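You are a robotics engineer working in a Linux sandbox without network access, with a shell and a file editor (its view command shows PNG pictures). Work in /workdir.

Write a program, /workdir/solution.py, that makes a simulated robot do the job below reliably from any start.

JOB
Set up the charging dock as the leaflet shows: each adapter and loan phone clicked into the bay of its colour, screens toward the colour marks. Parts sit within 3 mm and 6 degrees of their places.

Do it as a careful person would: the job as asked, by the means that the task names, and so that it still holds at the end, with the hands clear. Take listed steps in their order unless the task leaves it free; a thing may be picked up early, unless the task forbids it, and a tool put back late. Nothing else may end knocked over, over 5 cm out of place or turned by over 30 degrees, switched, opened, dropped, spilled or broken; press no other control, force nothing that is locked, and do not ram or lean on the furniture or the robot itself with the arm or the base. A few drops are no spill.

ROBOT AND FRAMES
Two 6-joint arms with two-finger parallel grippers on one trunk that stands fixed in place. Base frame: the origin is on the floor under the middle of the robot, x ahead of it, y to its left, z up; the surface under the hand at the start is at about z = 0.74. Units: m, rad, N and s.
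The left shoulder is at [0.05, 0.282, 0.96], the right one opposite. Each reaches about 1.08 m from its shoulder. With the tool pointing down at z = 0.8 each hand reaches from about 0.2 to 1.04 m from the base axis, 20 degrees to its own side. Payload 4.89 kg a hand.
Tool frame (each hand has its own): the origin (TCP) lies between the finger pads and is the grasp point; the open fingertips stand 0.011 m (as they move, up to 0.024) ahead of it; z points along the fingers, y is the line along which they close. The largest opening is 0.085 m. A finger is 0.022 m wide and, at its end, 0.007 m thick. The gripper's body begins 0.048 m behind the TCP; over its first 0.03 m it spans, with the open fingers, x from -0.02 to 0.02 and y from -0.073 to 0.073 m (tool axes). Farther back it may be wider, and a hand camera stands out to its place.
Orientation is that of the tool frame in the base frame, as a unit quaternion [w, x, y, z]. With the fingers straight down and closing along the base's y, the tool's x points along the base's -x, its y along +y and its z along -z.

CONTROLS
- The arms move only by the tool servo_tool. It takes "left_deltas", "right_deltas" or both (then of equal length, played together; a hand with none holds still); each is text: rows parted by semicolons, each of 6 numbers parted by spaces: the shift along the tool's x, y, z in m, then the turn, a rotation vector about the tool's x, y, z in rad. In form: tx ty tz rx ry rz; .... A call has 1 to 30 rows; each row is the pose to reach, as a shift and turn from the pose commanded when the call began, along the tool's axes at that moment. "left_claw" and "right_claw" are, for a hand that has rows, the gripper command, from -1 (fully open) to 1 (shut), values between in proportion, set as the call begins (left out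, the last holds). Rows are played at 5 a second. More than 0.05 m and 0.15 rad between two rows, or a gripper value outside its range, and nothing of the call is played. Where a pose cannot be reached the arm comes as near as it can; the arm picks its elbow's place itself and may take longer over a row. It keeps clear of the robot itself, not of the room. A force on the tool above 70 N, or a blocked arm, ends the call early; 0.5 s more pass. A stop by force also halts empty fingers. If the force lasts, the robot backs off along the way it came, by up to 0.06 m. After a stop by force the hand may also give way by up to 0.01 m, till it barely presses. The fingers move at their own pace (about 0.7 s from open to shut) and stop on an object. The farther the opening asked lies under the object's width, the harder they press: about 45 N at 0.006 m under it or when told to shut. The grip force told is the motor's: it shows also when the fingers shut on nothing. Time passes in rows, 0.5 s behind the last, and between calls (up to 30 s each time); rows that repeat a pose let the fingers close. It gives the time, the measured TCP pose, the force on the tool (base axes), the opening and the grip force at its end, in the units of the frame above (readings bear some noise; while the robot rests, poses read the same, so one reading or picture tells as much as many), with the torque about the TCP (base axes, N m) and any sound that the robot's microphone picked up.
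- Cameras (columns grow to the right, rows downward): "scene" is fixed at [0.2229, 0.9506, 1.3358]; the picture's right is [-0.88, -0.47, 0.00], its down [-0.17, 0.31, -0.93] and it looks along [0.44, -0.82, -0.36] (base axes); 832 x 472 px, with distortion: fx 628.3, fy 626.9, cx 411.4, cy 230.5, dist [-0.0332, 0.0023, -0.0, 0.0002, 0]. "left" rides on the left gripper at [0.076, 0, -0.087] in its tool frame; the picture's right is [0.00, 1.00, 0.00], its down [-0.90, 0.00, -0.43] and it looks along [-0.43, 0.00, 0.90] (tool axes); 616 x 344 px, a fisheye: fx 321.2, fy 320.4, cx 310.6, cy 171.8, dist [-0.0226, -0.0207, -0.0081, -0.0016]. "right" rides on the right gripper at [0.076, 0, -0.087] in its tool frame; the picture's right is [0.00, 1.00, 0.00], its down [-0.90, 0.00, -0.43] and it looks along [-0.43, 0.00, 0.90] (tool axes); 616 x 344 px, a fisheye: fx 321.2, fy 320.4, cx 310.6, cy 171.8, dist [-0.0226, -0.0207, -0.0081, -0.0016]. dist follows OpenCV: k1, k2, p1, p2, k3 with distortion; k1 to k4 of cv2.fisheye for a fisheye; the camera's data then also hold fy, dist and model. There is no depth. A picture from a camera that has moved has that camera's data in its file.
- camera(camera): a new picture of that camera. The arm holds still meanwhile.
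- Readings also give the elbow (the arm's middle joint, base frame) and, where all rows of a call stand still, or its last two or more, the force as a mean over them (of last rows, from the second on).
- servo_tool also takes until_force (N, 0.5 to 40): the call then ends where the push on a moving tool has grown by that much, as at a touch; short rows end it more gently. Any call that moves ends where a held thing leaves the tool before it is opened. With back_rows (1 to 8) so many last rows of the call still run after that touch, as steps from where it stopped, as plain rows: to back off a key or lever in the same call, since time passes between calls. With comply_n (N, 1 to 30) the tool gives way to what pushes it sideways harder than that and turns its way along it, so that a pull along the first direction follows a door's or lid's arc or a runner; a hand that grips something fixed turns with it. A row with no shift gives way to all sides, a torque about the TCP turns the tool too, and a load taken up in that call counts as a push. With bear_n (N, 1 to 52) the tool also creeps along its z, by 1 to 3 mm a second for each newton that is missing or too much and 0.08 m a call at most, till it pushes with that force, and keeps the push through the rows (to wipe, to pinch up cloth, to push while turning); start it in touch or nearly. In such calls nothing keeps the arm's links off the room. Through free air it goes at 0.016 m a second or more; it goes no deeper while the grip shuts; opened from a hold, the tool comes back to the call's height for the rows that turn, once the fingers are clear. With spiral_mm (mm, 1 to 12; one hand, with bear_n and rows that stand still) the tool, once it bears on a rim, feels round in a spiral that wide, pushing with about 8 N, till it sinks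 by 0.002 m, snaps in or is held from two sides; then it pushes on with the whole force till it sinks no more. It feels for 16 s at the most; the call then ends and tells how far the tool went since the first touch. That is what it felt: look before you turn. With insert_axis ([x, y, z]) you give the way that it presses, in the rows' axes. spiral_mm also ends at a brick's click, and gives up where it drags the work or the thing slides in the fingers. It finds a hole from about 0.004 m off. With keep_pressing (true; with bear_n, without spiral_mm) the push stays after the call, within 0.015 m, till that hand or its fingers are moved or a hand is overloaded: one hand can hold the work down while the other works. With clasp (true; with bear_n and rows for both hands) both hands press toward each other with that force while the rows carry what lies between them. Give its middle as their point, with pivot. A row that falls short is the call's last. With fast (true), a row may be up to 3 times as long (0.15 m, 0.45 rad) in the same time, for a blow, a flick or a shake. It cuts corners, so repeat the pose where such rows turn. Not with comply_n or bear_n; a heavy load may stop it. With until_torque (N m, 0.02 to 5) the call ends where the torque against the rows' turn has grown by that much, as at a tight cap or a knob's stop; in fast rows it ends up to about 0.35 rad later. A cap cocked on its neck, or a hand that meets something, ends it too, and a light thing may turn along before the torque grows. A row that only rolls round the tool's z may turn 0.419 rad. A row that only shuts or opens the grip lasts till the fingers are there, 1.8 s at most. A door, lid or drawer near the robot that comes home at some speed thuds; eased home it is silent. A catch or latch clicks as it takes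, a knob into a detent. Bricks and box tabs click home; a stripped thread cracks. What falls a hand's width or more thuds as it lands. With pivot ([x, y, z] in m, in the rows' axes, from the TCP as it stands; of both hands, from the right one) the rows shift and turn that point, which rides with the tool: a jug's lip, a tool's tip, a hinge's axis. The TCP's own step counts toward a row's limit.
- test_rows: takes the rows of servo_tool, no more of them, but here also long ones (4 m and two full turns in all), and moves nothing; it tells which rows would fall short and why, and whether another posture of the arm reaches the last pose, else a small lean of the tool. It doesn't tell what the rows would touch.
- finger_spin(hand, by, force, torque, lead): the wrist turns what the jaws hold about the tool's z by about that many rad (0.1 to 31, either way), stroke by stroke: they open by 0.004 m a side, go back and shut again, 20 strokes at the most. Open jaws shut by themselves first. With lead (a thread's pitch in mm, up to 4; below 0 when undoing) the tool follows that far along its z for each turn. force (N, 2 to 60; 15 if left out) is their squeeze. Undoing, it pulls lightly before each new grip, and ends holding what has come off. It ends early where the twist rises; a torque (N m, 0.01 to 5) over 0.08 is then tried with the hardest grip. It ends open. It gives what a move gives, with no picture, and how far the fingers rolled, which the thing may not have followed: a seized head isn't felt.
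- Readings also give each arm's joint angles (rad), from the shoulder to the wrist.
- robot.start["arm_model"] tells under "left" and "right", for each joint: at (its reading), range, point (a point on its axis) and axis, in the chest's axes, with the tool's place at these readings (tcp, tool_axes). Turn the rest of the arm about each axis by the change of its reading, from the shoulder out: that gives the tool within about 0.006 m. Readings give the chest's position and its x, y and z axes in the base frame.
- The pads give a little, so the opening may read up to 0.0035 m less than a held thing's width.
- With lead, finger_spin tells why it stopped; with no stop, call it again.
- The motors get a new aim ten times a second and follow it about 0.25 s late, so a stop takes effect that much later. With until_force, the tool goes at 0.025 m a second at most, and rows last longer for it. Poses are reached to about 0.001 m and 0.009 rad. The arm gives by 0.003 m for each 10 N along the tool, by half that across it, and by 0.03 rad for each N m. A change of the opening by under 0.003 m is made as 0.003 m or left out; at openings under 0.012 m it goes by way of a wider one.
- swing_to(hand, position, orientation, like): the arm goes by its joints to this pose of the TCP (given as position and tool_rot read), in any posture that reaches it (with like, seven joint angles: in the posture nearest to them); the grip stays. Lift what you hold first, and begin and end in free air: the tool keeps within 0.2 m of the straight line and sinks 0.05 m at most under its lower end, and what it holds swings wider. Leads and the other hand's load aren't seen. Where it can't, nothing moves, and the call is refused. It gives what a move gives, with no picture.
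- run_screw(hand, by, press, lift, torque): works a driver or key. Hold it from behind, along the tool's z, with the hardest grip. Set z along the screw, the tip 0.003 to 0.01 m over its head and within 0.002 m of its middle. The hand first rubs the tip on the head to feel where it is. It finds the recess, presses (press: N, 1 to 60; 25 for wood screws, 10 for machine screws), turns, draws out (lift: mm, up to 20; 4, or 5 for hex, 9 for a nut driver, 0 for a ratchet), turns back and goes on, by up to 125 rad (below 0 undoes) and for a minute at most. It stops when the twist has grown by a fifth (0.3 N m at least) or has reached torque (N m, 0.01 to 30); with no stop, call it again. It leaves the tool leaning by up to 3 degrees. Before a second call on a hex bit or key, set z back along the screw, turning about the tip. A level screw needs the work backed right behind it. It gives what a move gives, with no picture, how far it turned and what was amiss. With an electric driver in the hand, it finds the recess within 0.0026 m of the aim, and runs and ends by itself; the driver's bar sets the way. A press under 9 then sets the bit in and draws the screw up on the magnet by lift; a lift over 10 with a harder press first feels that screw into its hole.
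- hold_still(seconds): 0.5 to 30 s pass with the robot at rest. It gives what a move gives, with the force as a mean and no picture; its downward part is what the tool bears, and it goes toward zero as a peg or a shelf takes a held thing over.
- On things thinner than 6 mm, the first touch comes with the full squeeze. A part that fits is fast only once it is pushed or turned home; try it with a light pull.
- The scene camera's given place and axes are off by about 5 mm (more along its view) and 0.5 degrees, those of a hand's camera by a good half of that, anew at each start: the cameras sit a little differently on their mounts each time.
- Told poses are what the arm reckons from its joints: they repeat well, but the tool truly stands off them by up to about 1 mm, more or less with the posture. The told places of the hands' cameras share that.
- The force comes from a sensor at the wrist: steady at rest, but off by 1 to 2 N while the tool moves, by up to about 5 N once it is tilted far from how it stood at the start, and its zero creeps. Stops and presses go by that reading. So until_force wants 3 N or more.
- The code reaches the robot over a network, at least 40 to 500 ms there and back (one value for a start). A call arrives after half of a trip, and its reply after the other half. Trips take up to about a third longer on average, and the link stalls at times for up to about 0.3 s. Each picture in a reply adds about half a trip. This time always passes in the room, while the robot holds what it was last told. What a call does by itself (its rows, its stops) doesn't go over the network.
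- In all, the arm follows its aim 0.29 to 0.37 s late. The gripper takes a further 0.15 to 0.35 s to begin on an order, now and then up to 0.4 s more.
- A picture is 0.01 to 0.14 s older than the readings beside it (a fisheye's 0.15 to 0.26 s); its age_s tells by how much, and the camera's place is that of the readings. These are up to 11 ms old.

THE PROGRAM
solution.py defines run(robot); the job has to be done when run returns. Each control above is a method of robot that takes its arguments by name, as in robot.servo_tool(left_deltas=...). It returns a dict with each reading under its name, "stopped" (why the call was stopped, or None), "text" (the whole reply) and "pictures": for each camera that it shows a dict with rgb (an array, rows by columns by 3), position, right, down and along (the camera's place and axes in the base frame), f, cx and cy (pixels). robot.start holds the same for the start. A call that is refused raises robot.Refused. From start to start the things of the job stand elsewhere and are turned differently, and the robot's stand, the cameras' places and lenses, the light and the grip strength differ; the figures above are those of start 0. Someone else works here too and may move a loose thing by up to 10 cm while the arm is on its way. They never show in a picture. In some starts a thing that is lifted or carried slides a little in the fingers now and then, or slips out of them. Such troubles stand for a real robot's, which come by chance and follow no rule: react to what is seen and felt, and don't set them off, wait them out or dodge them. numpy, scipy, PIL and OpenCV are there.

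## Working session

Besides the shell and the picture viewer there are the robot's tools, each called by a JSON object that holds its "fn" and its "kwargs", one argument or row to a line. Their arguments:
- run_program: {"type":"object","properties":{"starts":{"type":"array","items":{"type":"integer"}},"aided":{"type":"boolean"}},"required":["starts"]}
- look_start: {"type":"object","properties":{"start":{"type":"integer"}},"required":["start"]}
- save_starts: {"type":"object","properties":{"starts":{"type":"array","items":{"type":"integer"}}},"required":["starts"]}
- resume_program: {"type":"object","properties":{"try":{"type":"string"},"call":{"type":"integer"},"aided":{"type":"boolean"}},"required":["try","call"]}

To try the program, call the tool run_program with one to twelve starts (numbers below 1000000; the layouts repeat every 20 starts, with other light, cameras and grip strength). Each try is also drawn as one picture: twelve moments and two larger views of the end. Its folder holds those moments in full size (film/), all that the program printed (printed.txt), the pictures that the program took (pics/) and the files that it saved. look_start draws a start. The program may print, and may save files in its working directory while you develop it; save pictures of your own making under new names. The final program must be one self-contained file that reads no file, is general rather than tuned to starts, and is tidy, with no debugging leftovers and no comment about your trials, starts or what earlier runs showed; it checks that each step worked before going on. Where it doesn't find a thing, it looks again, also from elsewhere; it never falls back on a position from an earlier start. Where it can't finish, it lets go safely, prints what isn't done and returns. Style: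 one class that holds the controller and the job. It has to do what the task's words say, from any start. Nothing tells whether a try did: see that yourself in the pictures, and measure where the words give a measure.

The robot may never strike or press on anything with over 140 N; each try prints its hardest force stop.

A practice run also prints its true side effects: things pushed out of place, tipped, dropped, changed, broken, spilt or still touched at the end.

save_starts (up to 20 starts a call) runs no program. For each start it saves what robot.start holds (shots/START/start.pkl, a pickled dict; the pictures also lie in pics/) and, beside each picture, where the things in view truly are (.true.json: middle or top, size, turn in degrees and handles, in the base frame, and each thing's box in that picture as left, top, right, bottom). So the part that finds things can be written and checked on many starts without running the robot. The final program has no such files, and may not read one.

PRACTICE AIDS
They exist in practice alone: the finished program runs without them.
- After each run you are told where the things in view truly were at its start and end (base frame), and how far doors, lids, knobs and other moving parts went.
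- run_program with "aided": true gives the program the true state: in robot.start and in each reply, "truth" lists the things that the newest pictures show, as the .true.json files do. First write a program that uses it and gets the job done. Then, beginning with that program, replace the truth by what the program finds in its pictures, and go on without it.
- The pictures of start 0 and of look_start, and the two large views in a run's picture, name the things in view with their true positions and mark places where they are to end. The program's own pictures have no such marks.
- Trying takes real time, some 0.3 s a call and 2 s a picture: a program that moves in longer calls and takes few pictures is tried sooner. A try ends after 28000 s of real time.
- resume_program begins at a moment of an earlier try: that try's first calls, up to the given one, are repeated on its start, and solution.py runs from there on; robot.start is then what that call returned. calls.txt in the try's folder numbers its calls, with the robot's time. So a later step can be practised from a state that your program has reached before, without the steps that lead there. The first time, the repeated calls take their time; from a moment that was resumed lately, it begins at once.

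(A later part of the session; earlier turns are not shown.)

View /workdir/dev/scenes0.png

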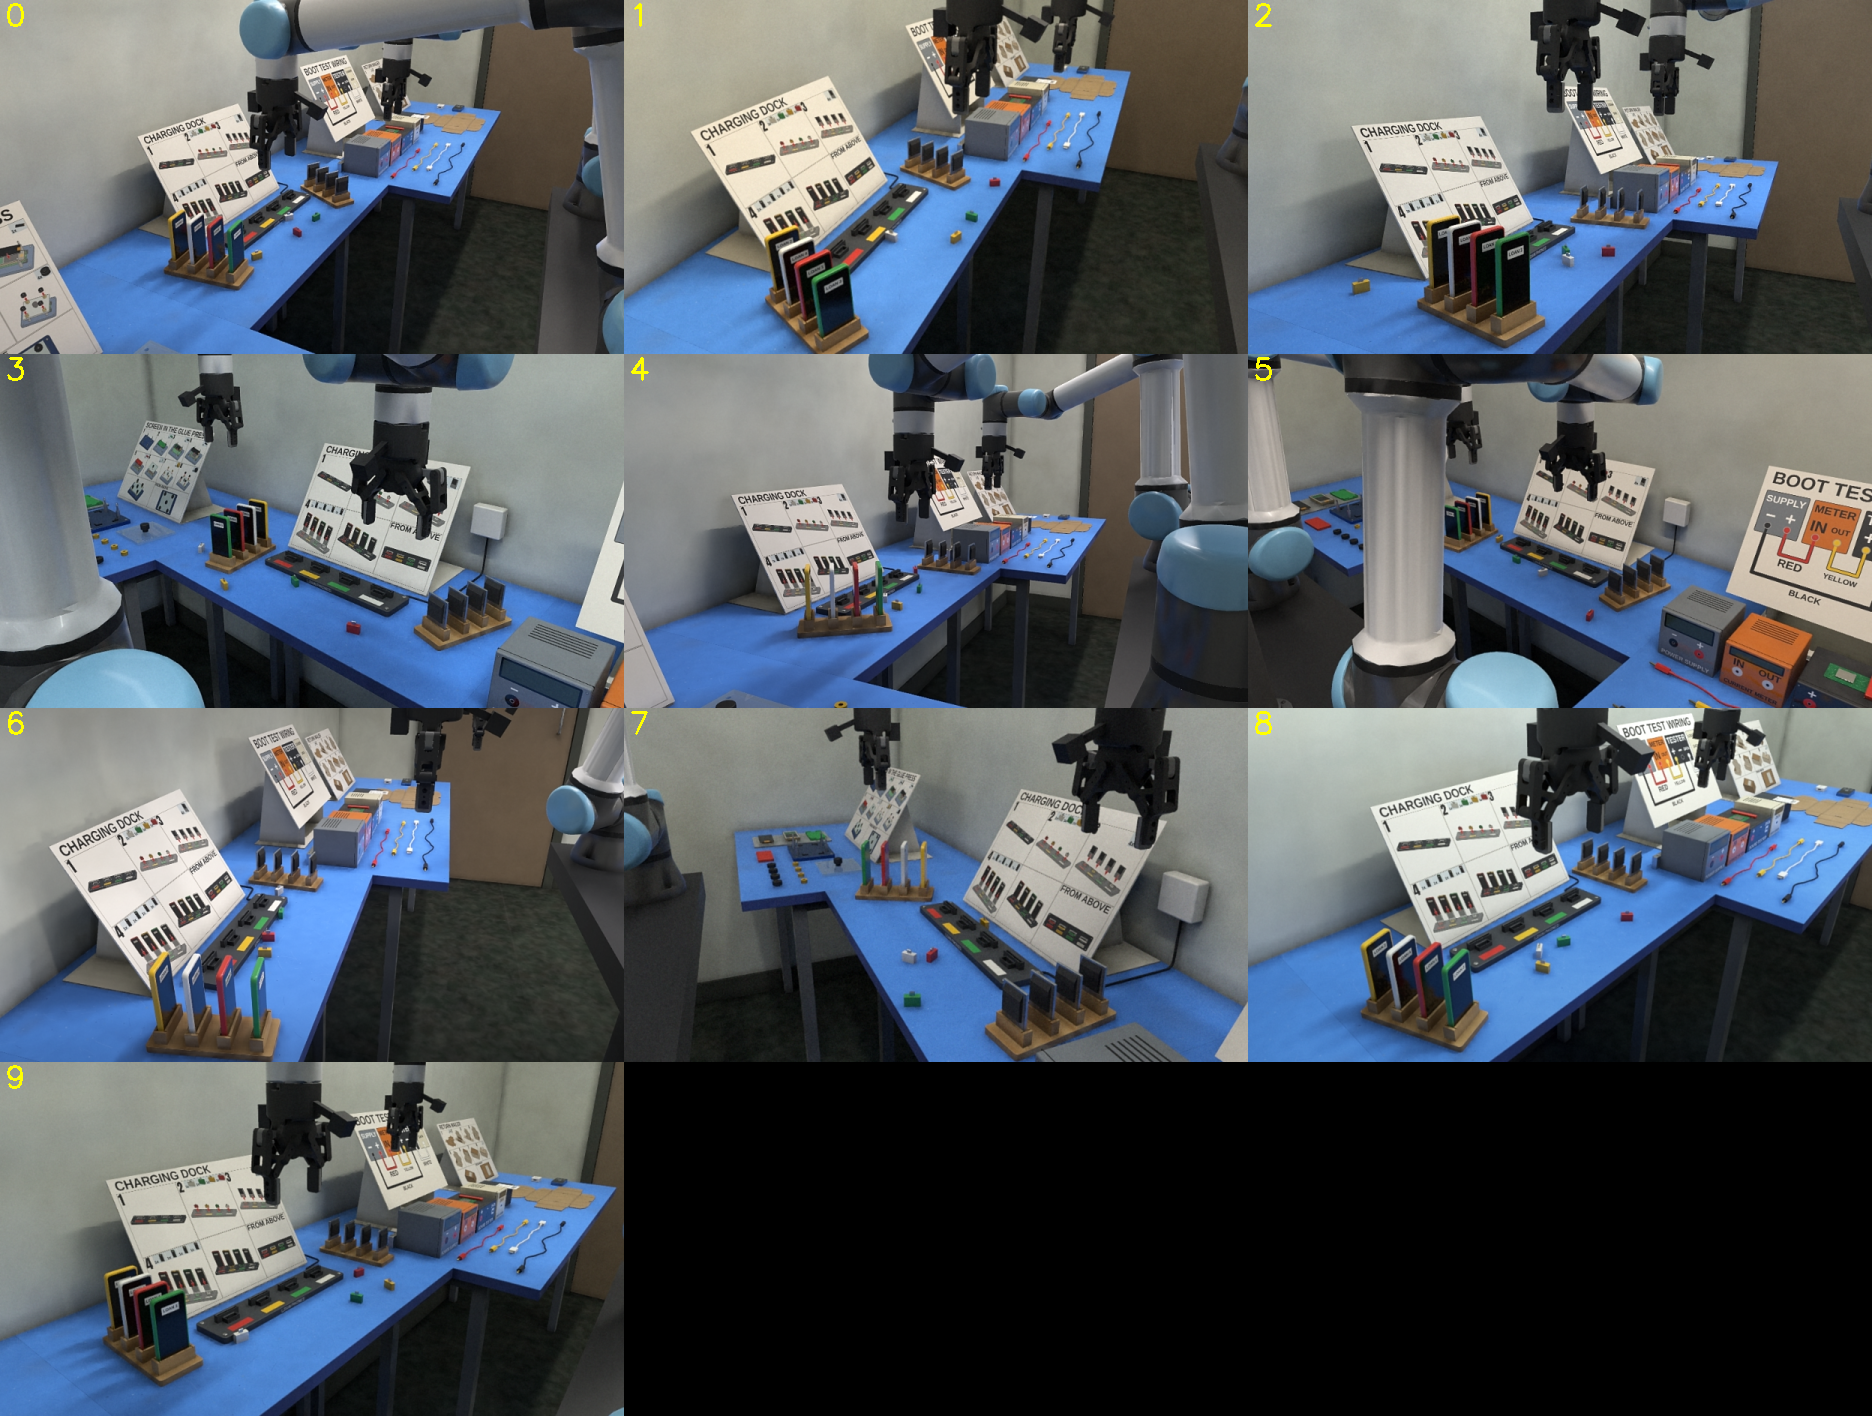

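View /workdir/dev/scenes1.png

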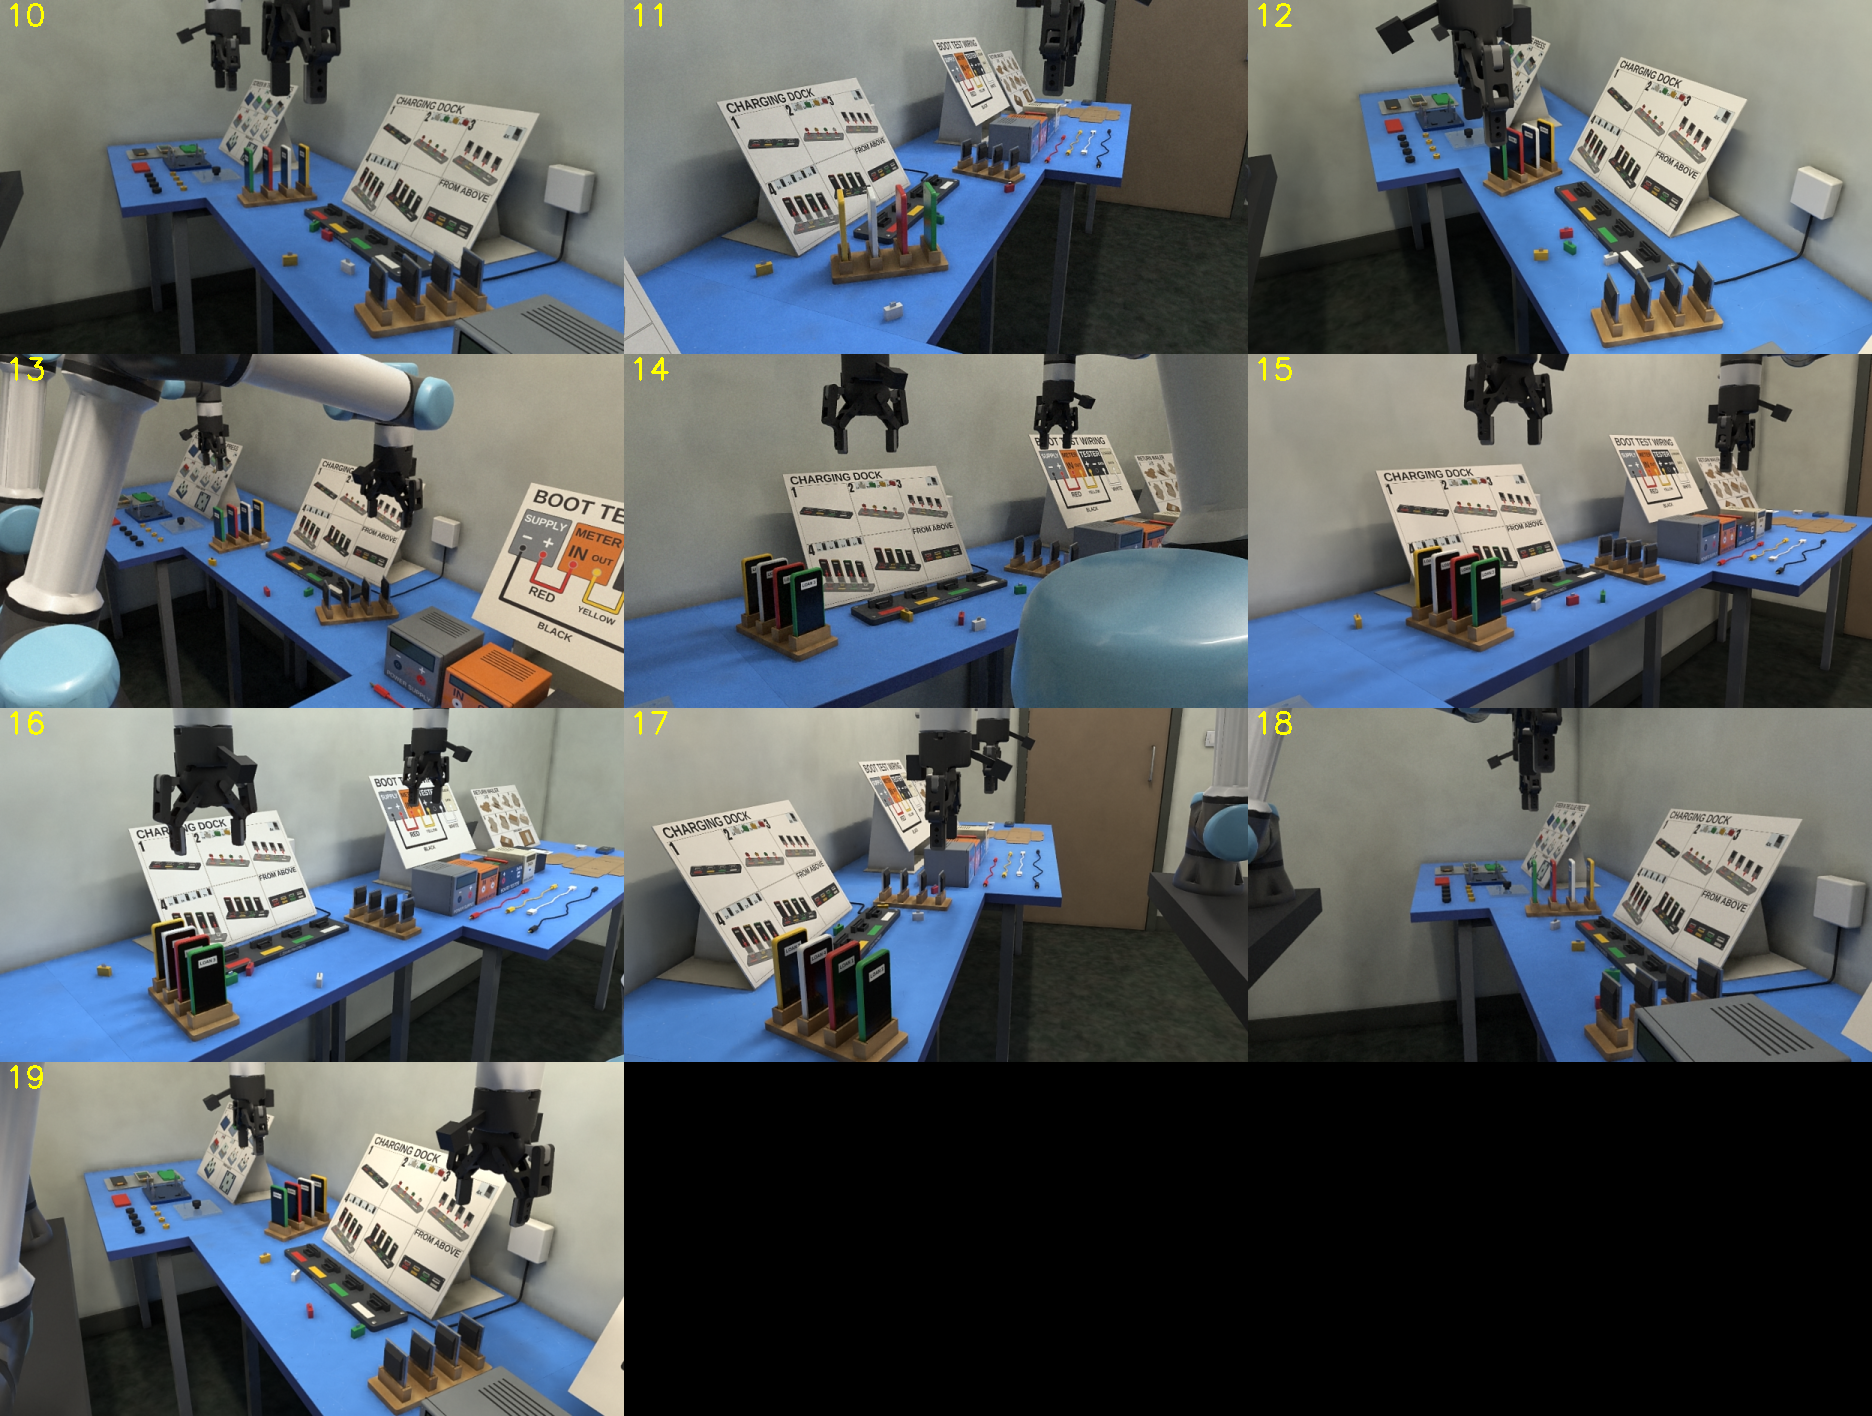

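```bash
cd /workdir; python3 - <<'E'
import json
for s in (12,):
    for c in ('scene','left','right'):
        for t in json.load(open(f'/workdir/shots/{s}/pics/000_{c}.true.json'))['things']:
            if t['name']=='leaflet': print(t)
for s in range(20):
    seen={}
    for c in ('scene','left','right'):
        j=json.load(open(f'/workdir/shots/{s}/pics/000_{c}.true.json'))
        assert set(j)=={'time_s','things'}
        for t in j['things']:
            seen[(t['name'],tuple(t.get('centre',t.get('top',[]))))]=t
    print(s,[(c[:2],t['yaw'],t['tilt']) for (n,c),t in sorted(seen.items()) if n=='loan phone'])
    print('  ',[(c[:2],t['yaw'],t['tilt']) for (n,c),t in sorted(seen.items()) if n=='back rest'])
    print('  ',[(c,t['size'],t['yaw'],t['tilt']) for (n,c),t in sorted(seen.items()) if n=='power supply'])
E
```

```text
{'name': 'leaflet', 'centre': [0.988, 0.127, 0.873], 'size': [0.42, 0.193, 0.265], 'yaw': -87.0, 'tilt': 0, 'foot_top_z': [0.74, 1.005], 'box': [427, 76, 667, 318]}
{'name': 'leaflet', 'centre': [0.988, 0.127, 0.873], 'size': [0.42, 0.193, 0.265], 'yaw': -87.0, 'tilt': 0, 'foot_top_z': [0.74, 1.005], 'box': [57, 242, 396, 457]}
{'name': 'leaflet', 'centre': [0.988, 0.127, 0.873], 'size': [0.42, 0.193, 0.265], 'yaw': -87.0, 'tilt': 0, 'foot_top_z': [0.74, 1.005], 'box': [362, 257, 563, 435]}
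0 [((0.767, 0.233), -82.0, 0), ((0.815, 0.24), -82.0, 0), ((0.862, 0.247), -82.0, 0), ((0.91, 0.254), -82.0, 0)]
   [((0.724, -0.241), -117.0, 1), ((0.767, -0.263), -117.0, 1), ((0.81, -0.285), -117.0, 1), ((0.853, -0.307), -117.0, 1)]
   []
1 [((0.697, 0.414), -112.0, 0), ((0.741, 0.396), -112.0, 0), ((0.786, 0.378), -112.0, 0), ((0.83, 0.36), -112.0, 0)]
   [((0.73, -0.159), -107.0, 1), ((0.776, -0.173), -107.0, 1), ((0.822, -0.187), -107.0, 1), ((0.868, -0.2), -107.0, 1)]
   [((0.715, -0.405, 0.795), [0.124, 0.13, 0.11], -90.0, 0)]
2 [((0.601, 0.331), -102.0, 0), ((0.648, 0.322), -102.0, 0), ((0.695, 0.312), -102.0, 0), ((0.742, 0.302), -102.0, 0)]
   [((0.609, -0.264), -83.0, 1), ((0.657, -0.258), -83.0, 1), ((0.705, -0.252), -83.0, 1), ((0.752, -0.246), -83.0, 1)]
   [((0.665, -0.455, 0.795), [0.124, 0.13, 0.11], -90.0, 0)]
3 [((0.592, 0.196), -80.0, 0), ((0.64, 0.205), -80.0, 0), ((0.687, 0.214), -80.0, 0), ((0.734, 0.222), -80.0, 0)]
   [((0.671, -0.339), -109.0, 1), ((0.716, -0.355), -109.0, 1), ((0.761, -0.37), -109.0, 1), ((0.807, -0.386), -109.0, 1)]
   [((0.615, -0.555, 0.795), [0.124, 0.13, 0.11], -90.0, 0)]
4 [((0.635, 0.134), -53.0, 0), ((0.673, 0.163), -53.0, 0), ((0.712, 0.193), -53.0, 0), ((0.75, 0.222), -53.0, 0)]
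   [((0.614, -0.369), -90.0, 1), ((0.662, -0.369), -90.0, 1), ((0.71, -0.369), -90.0, 1), ((0.758, -0.368), -90.0, 1)]
   [((0.665, -0.555, 0.795), [0.124, 0.13, 0.11], -90.0, 0)]
5 [((0.586, 0.394), -81.0, 0), ((0.633, 0.401), -81.0, 0), ((0.681, 0.408), -81.0, 0), ((0.728, 0.415), -81.0, 0)]
   [((0.646, -0.163), -103.0, 1), ((0.693, -0.174), -103.0, 1), ((0.74, -0.185), -103.0, 1), ((0.787, -0.195), -103.0, 1)]
   [((0.615, -0.405, 0.795), [0.124, 0.13, 0.11], -90.0, 0)]
6 [((0.715, 0.382), -80.0, 0), ((0.762, 0.39), -80.0, 0), ((0.81, 0.398), -80.0, 0), ((0.857, 0.406), -80.0, 0)]
   [((0.79, -0.193), -92.0, 1), ((0.838, -0.195), -92.0, 1), ((0.886, -0.196), -92.0, 1), ((0.934, -0.198), -92.0, 1)]
   []
7 [((0.545, 0.393), -118.0, 0), ((0.587, 0.37), -118.0, 0), ((0.63, 0.348), -118.0, 0), ((0.672, 0.325), -118.0, 0)]
   [((0.567, -0.252), -83.0, 1), ((0.615, -0.246), -83.0, 1), ((0.663, -0.241), -83.0, 1), ((0.71, -0.235), -83.0, 1)]
   [((0.565, -0.455, 0.795), [0.124, 0.13, 0.11], -90.0, 0)]
8 [((0.676, 0.237), -70.0, 0), ((0.721, 0.254), -70.0, 0), ((0.766, 0.27), -70.0, 0), ((0.811, 0.287), -70.0, 0)]
   [((0.767, -0.358), -86.0, 1), ((0.815, -0.354), -86.0, 1), ((0.863, -0.351), -86.0, 1), ((0.911, -0.347), -86.0, 1)]
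   [((0.715, -0.555, 0.795), [0.124, 0.13, 0.11], -90.0, 0)]
9 [((0.68, 0.287), -93.0, 0), ((0.728, 0.285), -93.0, 0), ((0.776, 0.282), -93.0, 0), ((0.824, 0.28), -93.0, 0)]
   [((0.659, -0.331), -87.0, 1), ((0.707, -0.329), -87.0, 1), ((0.755, -0.327), -87.0, 1), ((0.803, -0.324), -87.0, 1)]
   [((0.615, -0.505, 0.795), [0.124, 0.13, 0.11], -90.0, 0)]
10 [((0.689, 0.222), -93.0, 0), ((0.737, 0.22), -93.0, 0), ((0.785, 0.217), -93.0, 0), ((0.833, 0.214), -93.0, 0)]
   [((0.679, -0.368), -100.0, 1), ((0.726, -0.376), -100.0, 1), ((0.773, -0.384), -100.0, 1), ((0.821, -0.392), -100.0, 1)]
   [((0.715, -0.605, 0.795), [0.124, 0.13, 0.11], -90.0, 0)]
11 [((0.733, 0.108), -53.0, 0), ((0.771, 0.137), -53.0, 0), ((0.81, 0.166), -53.0, 0), ((0.848, 0.195), -53.0, 0)]
   [((0.708, -0.373), -102.0, 1), ((0.755, -0.383), -102.0, 1), ((0.802, -0.393), -102.0, 1), ((0.848, -0.404), -102.0, 1)]
   []
12 [((0.664, 0.254), -72.0, 0), ((0.71, 0.269), -72.0, 0), ((0.755, 0.284), -72.0, 0), ((0.801, 0.298), -72.0, 0)]
   [((0.675, -0.254), -102.0, 1), ((0.722, -0.263), -102.0, 1), ((0.769, -0.273), -102.0, 1), ((0.816, -0.283), -102.0, 1)]
   []
13 [((0.641, 0.37), -91.0, 0), ((0.689, 0.369), -91.0, 0), ((0.737, 0.369), -91.0, 0), ((0.785, 0.369), -91.0, 0)]
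   [((0.645, -0.16), -116.0, 1), ((0.688, -0.182), -116.0, 1), ((0.731, -0.203), -116.0, 1), ((0.774, -0.224), -116.0, 1)]
   [((0.665, -0.455, 0.795), [0.124, 0.13, 0.11], -90.0, 0)]
14 [((0.659, 0.313), -78.0, 0), ((0.706, 0.323), -78.0, 0), ((0.753, 0.333), -78.0, 0), ((0.8, 0.344), -78.0, 0)]
   [((0.61, -0.347), -75.0, 1), ((0.656, -0.334), -75.0, 1), ((0.702, -0.322), -75.0, 1), ((0.749, -0.309), -75.0, 1)]
   [((0.615, -0.505, 0.795), [0.124, 0.13, 0.11], -90.0, 0)]
15 [((0.749, 0.301), -86.0, 0), ((0.797, 0.304), -86.0, 0), ((0.845, 0.307), -86.0, 0), ((0.893, 0.311), -86.0, 0)]
   [((0.724, -0.175), -99.0, 1), ((0.771, -0.182), -99.0, 1), ((0.819, -0.19), -99.0, 1), ((0.866, -0.197), -99.0, 1)]
   []
16 [((0.652, 0.282), -95.0, 0), ((0.7, 0.277), -95.0, 0), ((0.748, 0.273), -95.0, 0), ((0.796, 0.269), -95.0, 0)]
   [((0.663, -0.261), -90.0, 1), ((0.711, -0.261), -90.0, 1), ((0.759, -0.261), -90.0, 1), ((0.807, -0.261), -90.0, 1)]
   [((0.715, -0.505, 0.795), [0.124, 0.13, 0.11], -90.0, 0)]
17 [((0.656, 0.282), -108.0, 0), ((0.701, 0.267), -108.0, 0), ((0.747, 0.251), -108.0, 0), ((0.792, 0.236), -108.0, 0)]
   [((0.691, -0.318), -90.0, 1), ((0.739, -0.319), -90.0, 1), ((0.787, -0.319), -90.0, 1), ((0.835, -0.319), -90.0, 1)]
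   [((0.715, -0.555, 0.795), [0.124, 0.13, 0.11], -90.0, 0)]
18 [((0.707, 0.374), -97.0, 0), ((0.755, 0.368), -97.0, 0), ((0.802, 0.363), -97.0, 0), ((0.85, 0.357), -97.0, 0)]
   [((0.672, -0.273), -84.0, 1), ((0.719, -0.268), -84.0, 1), ((0.767, -0.263), -84.0, 1), ((0.815, -0.258), -84.0, 1)]
   [((0.715, -0.455, 0.795), [0.124, 0.13, 0.11], -90.0, 0)]
19 [((0.666, 0.297), -74.0, 0), ((0.712, 0.31), -74.0, 0), ((0.758, 0.323), -74.0, 0), ((0.804, 0.336), -74.0, 0)]
   [((0.556, -0.329), -90.0, 1), ((0.604, -0.329), -90.0, 1), ((0.652, -0.329), -90.0, 1), ((0.7, -0.329), -90.0, 1)]
   [((0.565, -0.505, 0.795), [0.124, 0.13, 0.11], -90.0, 0)]
```

```bash
cd /workdir; cat > dev/base.py <<'E'
import numpy as np, cv2, pickle
from scipy.spatial.transform import Rotation as Rot
DOWN = np.diag([-1.0, 1.0, -1.0])
CAM_P = np.array([0.076, 0, -0.087])
def rz(a): return Rot.from_rotvec([0,0,a]).as_matrix()
def ry(a): return Rot.from_rotvec([0,a,0]).as_matrix()
def rx(a): return Rot.from_rotvec([a,0,0]).as_matrix()
class Base:
    def __init__(s, robot):
        s.r = robot; s.last = dict(robot.start); s.n=0
    def upd(s, rep):
        s.last.update(rep); return rep
    def pose(s, h):
        q = s.last[h+'_tool_rot']
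        return np.array(s.last[h+'_position'], float), Rot.from_quat([q[1],q[2],q[3],q[0]]).as_matrix()
    def move(s, h, p=None, R=None, claw=None, step=0.04, hold=0, **kw):
        while True:
            p0, R0 = s.pose(h)
            p1 = p0 if p is None else np.asarray(p, float); R1 = R0 if R is None else R
            d = R0.T@(p1-p0); w = Rot.from_matrix(R0.T@R1).as_rotvec()
            n = max(1, int(np.ceil(max(np.linalg.norm(d)/step, np.linalg.norm(w)/0.13))))
            rows = [np.r_[d,w]*i/n for i in range(1, min(n,30-hold)+1)]
            rows += [rows[-1]]*hold
            a = {h+'_deltas': '; '.join(' '.join('%.5f'%v for v in r) for r in rows)}
            if claw is not None: a[h+'_claw'] = claw
            rep = s.upd(s.r.servo_tool(**a, **kw))
            if n <= 30-hold or rep['stopped']: return rep
    def rel(s, h, rows, claw=None, **kw):
        a = {h+'_deltas': '; '.join(' '.join('%.5f'%v for v in r) for r in rows)}
        if claw is not None: a[h+'_claw'] = claw
        return s.upd(s.r.servo_tool(**a, **kw))
    def view(s, h, target, dist, yaw=0, pitch=0.444):
        """camera looks at target from dist; pitch from the vertical"""
        R = rz(yaw)@ry(-(pitch-0.444))@DOWN
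        along = R@np.array([-0.4295,0,0.9031])
        p = np.array(target)-dist*along-R@CAM_P
        return s.move(h, p, R)
    def pic(s, h, name=None):
        rep = s.upd(s.r.camera(camera=h))
        if name:
            pickle.dump(dict(rep), open(name+'.pkl','wb'))
        return rep['pictures'][h]
E
cat dev/base.py > solution.py; cat >> solution.py <<'E'
def run(robot):
    b = Base(robot)
    print(robot.start.get('truth'))
    r=b.view('left',[0.96,0.127,0.88],0.30,0.05,1.0); print({k:v for k,v in r.items() if k not in('pictures','truth')}); print(r['pictures'].keys())
    r=b.r.camera(camera='left'); print({k:v for k,v in r.items() if k not in('pictures',)})
    for z,x in ((0.93,0.99),(0.81,0.925)):
        for y in (0.26,0.127,0.0):
            r=b.view('left',[x,y,z],0.185,0.05,1.0); print(r['stopped'],r['left_position'])
            b.pic('left')
    b.move('left',[0.7,0.1,1.0],DOWN)
    b.view('left',[0.83,0.03,0.75],0.25,0.0,0.2)
    b.pic('left'); print(b.last.get('truth'))
    b.view('left',[0.83,0.03,0.75],0.17,0.0,0.444)
    b.pic('left')
    b.move('left',[0.7,0.1,1.0],DOWN)
E
```

```text
(no output)
```

{"fn": "run_program", "kwargs": {
  "starts": [12],
  "aided": true
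}}

```text
start 12: the program ran to its end; ended at 26 s after 20 calls; force stops 0; side effects: none; picture: runs/003_start12/film.png
truly, at the start (base frame, m): back rest middle [0.675, -0.254, 0.79], turned -102.0 degrees; back rest middle [0.722, -0.263, 0.79], turned -102.0 degrees; back rest middle [0.769, -0.273, 0.79], turned -102.0 degrees; back rest middle [0.816, -0.283, 0.79], turned -102.0 degrees; charging adapter middle [0.721, 0.0, 0.752], turned -11.0 degrees; loan phone middle [0.71, 0.269, 0.814], turned -72.0 degrees; charging adapter middle [0.648, -0.048, 0.752], turned 159.0 degrees; loan phone middle [0.801, 0.298, 0.814], turned -72.0 degrees; charging adapter middle [0.706, -0.048, 0.752], turned -71.0 degrees; loan phone middle [0.664, 0.254, 0.814], turned -72.0 degrees; charging adapter middle [0.759, -0.11, 0.752], turned -180.0 degrees; loan phone middle [0.755, 0.284, 0.814], turned -72.0 degrees; phone holder middle [0.733, 0.276, 0.757], turned -72.0 degrees; rubber buffer middle [0.56, 0.496, 0.745], turned -90.0 degrees; thumb nut middle [0.49, 0.496, 0.747], turned -90.0 degrees; leaflet middle [0.988, 0.127, 0.873], turned -87.0 degrees
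truly, at the end (base frame, m): back rest middle [0.675, -0.254, 0.79], turned -102.0 degrees; back rest middle [0.722, -0.263, 0.79], turned -102.0 degrees; back rest middle [0.769, -0.273, 0.79], turned -102.0 degrees; back rest middle [0.816, -0.283, 0.79], turned -102.0 degrees; charging adapter middle [0.721, 0.0, 0.752], turned -11.0 degrees; loan phone middle [0.71, 0.269, 0.814], turned -72.0 degrees; charging adapter middle [0.648, -0.048, 0.752], turned 159.0 degrees; loan phone middle [0.801, 0.298, 0.814], turned -72.0 degrees; charging adapter middle [0.706, -0.048, 0.752], turned -71.0 degrees; loan phone middle [0.664, 0.254, 0.814], turned -72.0 degrees; charging adapter middle [0.759, -0.11, 0.752], turned -180.0 degrees; loan phone middle [0.755, 0.284, 0.814], turned -72.0 degrees; phone holder middle [0.733, 0.276, 0.757], turned -72.0 degrees; leaflet middle [0.988, 0.127, 0.873], turned -87.0 degrees; back rest holder middle [0.748, -0.269, 0.757], turned -102.0 degrees; black plug middle [0.461, -0.486, 0.746], turned 0.0 degrees
74, 0.752]}]}
None [0.9452, 0.2577, 0.997]
None [0.9448, 0.1253, 0.9961]
None [0.9448, -0.0028, 0.9959]
None [0.8806, 0.2579, 0.8764]
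None [0.8799, 0.1244, 0.8758]
None [0.8797, -0.0018, 0.8757]
[{'name': 'back rest', 'centre': [0.675, -0.254, 0.79], 'size': [0.048, 0.009, 0.076], 'yaw': -102.0, 'tilt': 1, 'foot_top_z': [0.752, 0.828]}, {'name': 'back rest', 'centre': [0.722, -0.263, 0.79], 'size': [0.048, 0.009, 0.076], 'yaw': -102.0, 'tilt': 1, 'foot_top_z': [0.752, 0.828]}, {'name': 'back rest', 'centre': [0.769, -0.273, 0.79], 'size': [0.048, 0.009, 0.076], 'yaw': -102.0, 'tilt': 1, 'foot_top_z': [0.752, 0.828]}, {'name': 'back rest', 'centre': [0.816, -0.283, 0.79], 'size': [0.048, 0.009, 0.076], 'yaw': -102.0, 'tilt': 1, 'foot_top_z': [0.752, 0.828]}, {'name': 'charging adapter', 'centre': [0.721, 0.0, 0.752], 'size': [0.026, 0.01, 0.024], 'yaw': -11.0, 'tilt': 0, 'foot_top_z': [0.74, 0.764]}, {'name': 'loan phone', 'centre': [0.71, 0.269, 0.814], 'size': [0.058, 0.009, 0.124], 'yaw': -72.0, 'tilt': 0, 'foot_top_z': [0.752, 0.876]}, {'name': 'charging adapter', 'centre': [0.648, -0.048, 0.752], 'size': [0.026, 0.01, 0.024], 'yaw': 159.0, 'tilt': 0, 'foot_top_z': [0.74, 0.764]}, {'name': 'loan phone', 'centre': [0.801, 0.298, 0.814], 'size': [0.058, 0.009, 0.124], 'yaw': -72.0, 'tilt': 0, 'foot_top_z': [0.752, 0.876]}, {'name': 'charging adapter', 'centre': [0.706, -0.048, 0.752], 'size': [0.026, 0.01, 0.024], 'yaw': -71.0, 'tilt': 0, 'foot_top_z': [0.74, 0.764]}, {'name': 'loan phone', 'centre': [0.664, 0.254, 0.814], 'size': [0.058, 0.009, 0.124], 'yaw': -72.0, 'tilt': 0, 'foot_top_z': [0.752, 0.876]}, {'name': 'charging adapter', 'centre': [0.759, -0.11, 0.752], 'size': [0.026, 0.01, 0.024], 'yaw': -180.0, 'tilt': 0, 'foot_top_z': [0.74, 0.764]}, {'name': 'loan phone', 'centre': [0.755, 0.284, 0.814], 'size': [0.058, 0.009, 0.124], 'yaw': -72.0, 'tilt': 0, 'foot_top_z': [0.752, 0.876]}, {'name':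 'leaflet', 'centre': [0.988, 0.127, 0.873], 'size': [0.42, 0.193, 0.265], 'yaw': -87.0, 'tilt': 0, 'foot_top_z': [0.74, 1.005]}, {'name': 'phone holder', 'centre': [0.733, 0.276, 0.757], 'size': [0.082, 0.19, 0.034], 'yaw': -72.0, 'tilt': 0, 'foot_top_z': [0.74, 0.774]}, {'name': 'back rest holder', 'centre': [0.748, -0.269, 0.757], 'size': [0.072, 0.19, 0.034], 'yaw': -102.0, 'tilt': 0, 'foot_top_z': [0.74, 0.774]}, {'name': 'black plug', 'centre': [0.461, -0.486, 0.746], 'size': [0.014, 0.012, 0.046], 'yaw': 0.0, 'tilt': 90, 'foot_top_z': [0.74, 0.752]}]
```

```bash
cd /workdir; ls -R runs/003_start12; cat runs/003_start12/calls.txt | cut -c1-200; cut -c1-2500 runs/003_start12/printed.txt | sed -n 2,4p; python3 - <<'E'
import cv2,glob,numpy as np
fs=sorted(glob.glob('/workdir/runs/003_start12/pics/*left.png')); print(fs)
E
```

```text
runs/003_start12:
calls.txt
film
film.png
pics
printed.txt
solution.py

runs/003_start12/film:
00_0s.png
01_0s.png
02_7s.png
03_7s.png
04_12s.png
05_12s.png
06_19s.png
07_19s.png
08_25s.png
09_25s.png
10_26s.png
11_26s.png

runs/003_start12/pics:
000_left.json
000_left.png
000_right.json
000_right.png
000_scene.json
000_scene.png
002_left.json
002_left.png
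004_left.json
004_left.png
007_left.json
007_left.png
009_left.json
009_left.png
011_left.json
011_left.png
014_left.json
014_left.png
016_left.json
016_left.png
020_left.json
020_left.png
022_left.json
022_left.png
1 2.3 s servo_tool
2 2.6 s camera
3 4.7 s servo_tool
4 5.0 s camera
5 6.9 s servo_tool
6 7.1 s camera
7 8.9 s servo_tool
8 9.2 s camera
9 11.8 s servo_tool
10 12.1 s camera
11 14.0 s servo_tool
12 14.2 s camera
13 16.1 s servo_tool
14 16.4 s camera
15 18.8 s servo_tool
16 20.9 s servo_tool
17 21.1 s camera
18 22.9 s servo_tool
19 23.1 s camera
20 25.4 s servo_tool
{'stopped': None, 'text': "clock: 2.3\nleft_position: [0.8178, 0.1198, 1.0083]\nleft_tool_rot: [0.273, -0.024, 0.962, 0.007]\nleft_force: [-1.6, -1.1, -1.7]\nleft_wrist_torque: [0.14, -0.26, 0.04]\nleft_finger_gap: 0.0853\nleft_grasp_force: 0.0\nleft_joint angles: [0.26, 0.597, 0.0, 1.361, 2.491, 1.731, 0.265]\nleft_elbow: [0.2889, 0.3519, 1.3109]\nright_position: [0.5112, -0.2294, 1.087]\nright_tool_rot: [0.001, 0.0, 1.0, 0.001]\nright_force: [-0.4, 0.3, 0.1]\nright_wrist_torque: [-0.05, -0.06, 0.01]\nright_finger_gap: 0.0853\nright_grasp_force: 0.0\nright_joint angles: [0.122, -0.04, 0.0, 1.754, 1.716, 1.571, 0.122]\nright_elbow: [0.042, -0.4148, 1.3851]\nleft joints allow a turn about the tool's z of: [3.316, -2.793]\nchest position: [0.0, 0.0001, 0.9599]\nchest axes: [[1.0, -0.0001, 0.0], [0.0001, 1.0, 0.0], [0.0, 0.0, 1.0]]", 'clock': 2.3, 'left_position': [0.8178, 0.1198, 1.0083], 'left_tool_rot': [0.273, -0.024, 0.962, 0.007], 'left_force': [-1.6, -1.1, -1.7], 'left_wrist_torque': [0.14, -0.26, 0.04], 'left_finger_gap': 0.0853, 'left_grasp_force': 0.0, 'left_joint angles': [0.26, 0.597, 0.0, 1.361, 2.491, 1.731, 0.265], 'left_elbow': [0.2889, 0.3519, 1.3109], 'right_position': [0.5112, -0.2294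, 1.087], 'right_tool_rot': [0.001, 0.0, 1.0, 0.001], 'right_force': [-0.4, 0.3, 0.1], 'right_wrist_torque': [-0.05, -0.06, 0.01], 'right_finger_gap': 0.0853, 'right_grasp_force': 0.0, 'right_joint angles': [0.122, -0.04, 0.0, 1.754, 1.716, 1.571, 0.122], 'right_elbow': [0.042, -0.4148, 1.3851], "left joints allow a turn about the tool's z of": [3.316, -2.793], 'chest position': [0.0, 0.0001, 0.9599], 'chest axes': [[1.0, -0.0001, 0.0], [0.0001, 1.0, 0.0], [0.0, 0.0, 1.0]]}
dict_keys([])
{'stopped': None, 'text': 'taken', 'taken': '', 'truth': [{'name': 'back rest', 'centre': [0.675, -0.254, 0.79], 'size': [0.048, 0.009, 0.076], 'yaw': -102.0, 'tilt': 1, 'foot_top_z': [0.752, 0.828]}, {'name': 'back rest', 'centre': [0.722, -0.263, 0.79], 'size': [0.048, 0.009, 0.076], 'yaw': -102.0, 'tilt': 1, 'foot_top_z': [0.752, 0.828]}, {'name': 'back rest', 'centre': [0.769, -0.273, 0.79], 'size': [0.048, 0.009, 0.076], 'yaw': -102.0, 'tilt': 1, 'foot_top_z': [0.752, 0.828]}, {'name': 'back rest', 'centre': [0.816, -0.283, 0.79], 'size': [0.048, 0.009, 0.076], 'yaw': -102.0, 'tilt': 1, 'foot_top_z': [0.752, 0.828]}, {'name': 'charging adapter', 'centre': [0.721, 0.0, 0.752], 'size': [0.026, 0.01, 0.024], 'yaw': -11.0, 'tilt': 0, 'foot_top_z': [0.74, 0.764]}, {'name': 'loan phone', 'centre': [0.71, 0.269, 0.814], 'size': [0.058, 0.009, 0.124], 'yaw': -72.0, 'tilt': 0, 'foot_top_z': [0.752, 0.876]}, {'name': 'charging adapter', 'centre': [0.648, -0.048, 0.752], 'size': [0.026, 0.01, 0.024], 'yaw': 159.0, 'tilt': 0, 'foot_top_z': [0.74, 0.764]}, {'name': 'loan phone', 'centre': [0.801, 0.298, 0.814], 'size': [0.058, 0.009, 0.124], 'yaw': -72.0, 'tilt': 0, 'foot_top_z': [0.752, 0.876]}, {'name': 'charging adapter', 'centre': [0.706, -0.048, 0.752], 'size': [0.026, 0.01, 0.024], 'yaw':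 -71.0, 'tilt': 0, 'foot_top_z': [0.74, 0.764]}, {'name': 'loan phone', 'centre': [0.664, 0.254, 0.814], 'size': [0.058, 0.009, 0.124], 'yaw': -72.0, 'tilt': 0, 'foot_top_z': [0.752, 0.876]}, {'name': 'charging adapter', 'centre': [0.759, -0.11, 0.752], 'size': [0.026, 0.01, 0.024], 'yaw': -180.0, 'tilt': 0, 'foot_top_z': [0.74, 0.764]}, {'name': 'loan phone', 'centre': [0.755, 0.284, 0.814], 'size': [0.058, 0.009, 0.124], 'yaw': -72.0, 'tilt': 0, 'foot_top_z': [0.752, 0.876]}, {'name': 'leaflet', 'centre': [0.988, 0.127, 0.873], 'size': [0.42, 0.193, 0.265], 'yaw': -87.0, 'tilt': 0, 'foot_top_z': [0.74, 1.005]}, {'name': 'phone holder', 'centre': [0.733, 0.276, 0.757], 'size': [0.082, 0.19, 0.034], 'yaw': -72.0, 'tilt': 0, 'foot_top_z': [0.74, 0.774]}, {'name': 'back rest holder', 'centre': [0.748, -0.269, 0.757], 'size': [0.072, 0.19, 0.034], 'yaw': -102.0, 'tilt': 0, 'foot_top_z': [0.74, 0.774]}, {'name': 'black plug', 'centre': [0.461, -0.486, 0.746], 'size': [0.014, 0.012, 0.046], 'yaw': 0.0, 'tilt': 90, 'foot_top_z': [0.74, 0.752]}]}
['/workdir/runs/003_start12/pics/000_left.png', '/workdir/runs/003_start12/pics/002_left.png', '/workdir/runs/003_start12/pics/004_left.png', '/workdir/runs/003_start12/pics/007_left.png', '/workdir/runs/003_start12/pics/009_left.png', '/workdir/runs/003_start12/pics/011_left.png', '/workdir/runs/003_start12/pics/014_left.png', '/workdir/runs/003_start12/pics/016_left.png', '/workdir/runs/003_start12/pics/020_left.png', '/workdir/runs/003_start12/pics/022_left.png']
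```

View /workdir/runs/003_start12/film.png

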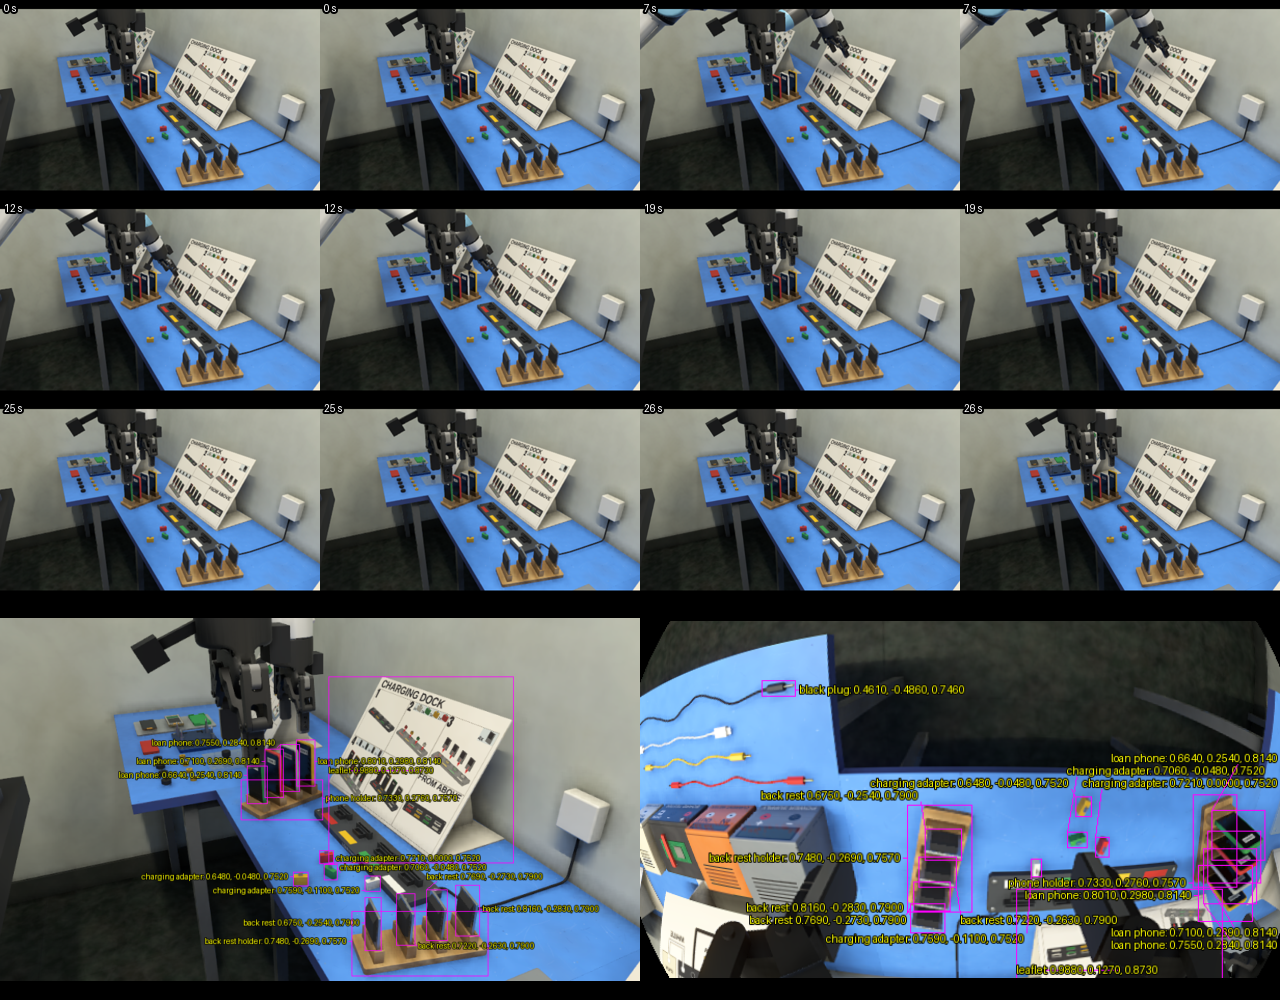

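```bash
cd /workdir; cat > dev/show.py <<'E'
import cv2,glob,sys,numpy as np
# show.py out scale cols files...
out,sc,cols=sys.argv[1],float(sys.argv[2]),int(sys.argv[3])
ims=[]
for f in sys.argv[4:]:
    im=cv2.imread(f)
    if 'scene' not in f and '/film/' not in f: im=im[::-1,::-1]
    im=cv2.resize(im,None,fx=sc,fy=sc,interpolation=cv2.INTER_CUBIC if sc>1 else cv2.INTER_AREA)
    cv2.putText(im,f.split('/')[-1][:-4],(5,15),0,.5,(0,255,255),1); ims.append(im)
while len(ims)%cols: ims.append(ims[0]*0)
cv2.imwrite(out,np.vstack([np.hstack(ims[i:i+cols]) for i in range(0,len(ims),cols)]))
E
P=runs/003_start12/pics; python3 dev/show.py dev/a.png 2.5 1 $P/002_left.png; python3 dev/show.py dev/b.png 1.6 2 $P/0{04,07,09,11,14,16}_left.png;  python3 dev/show.py dev/c.png 2.5 1 $P/0{20,22}_left.png
```

```text
(no output)
```

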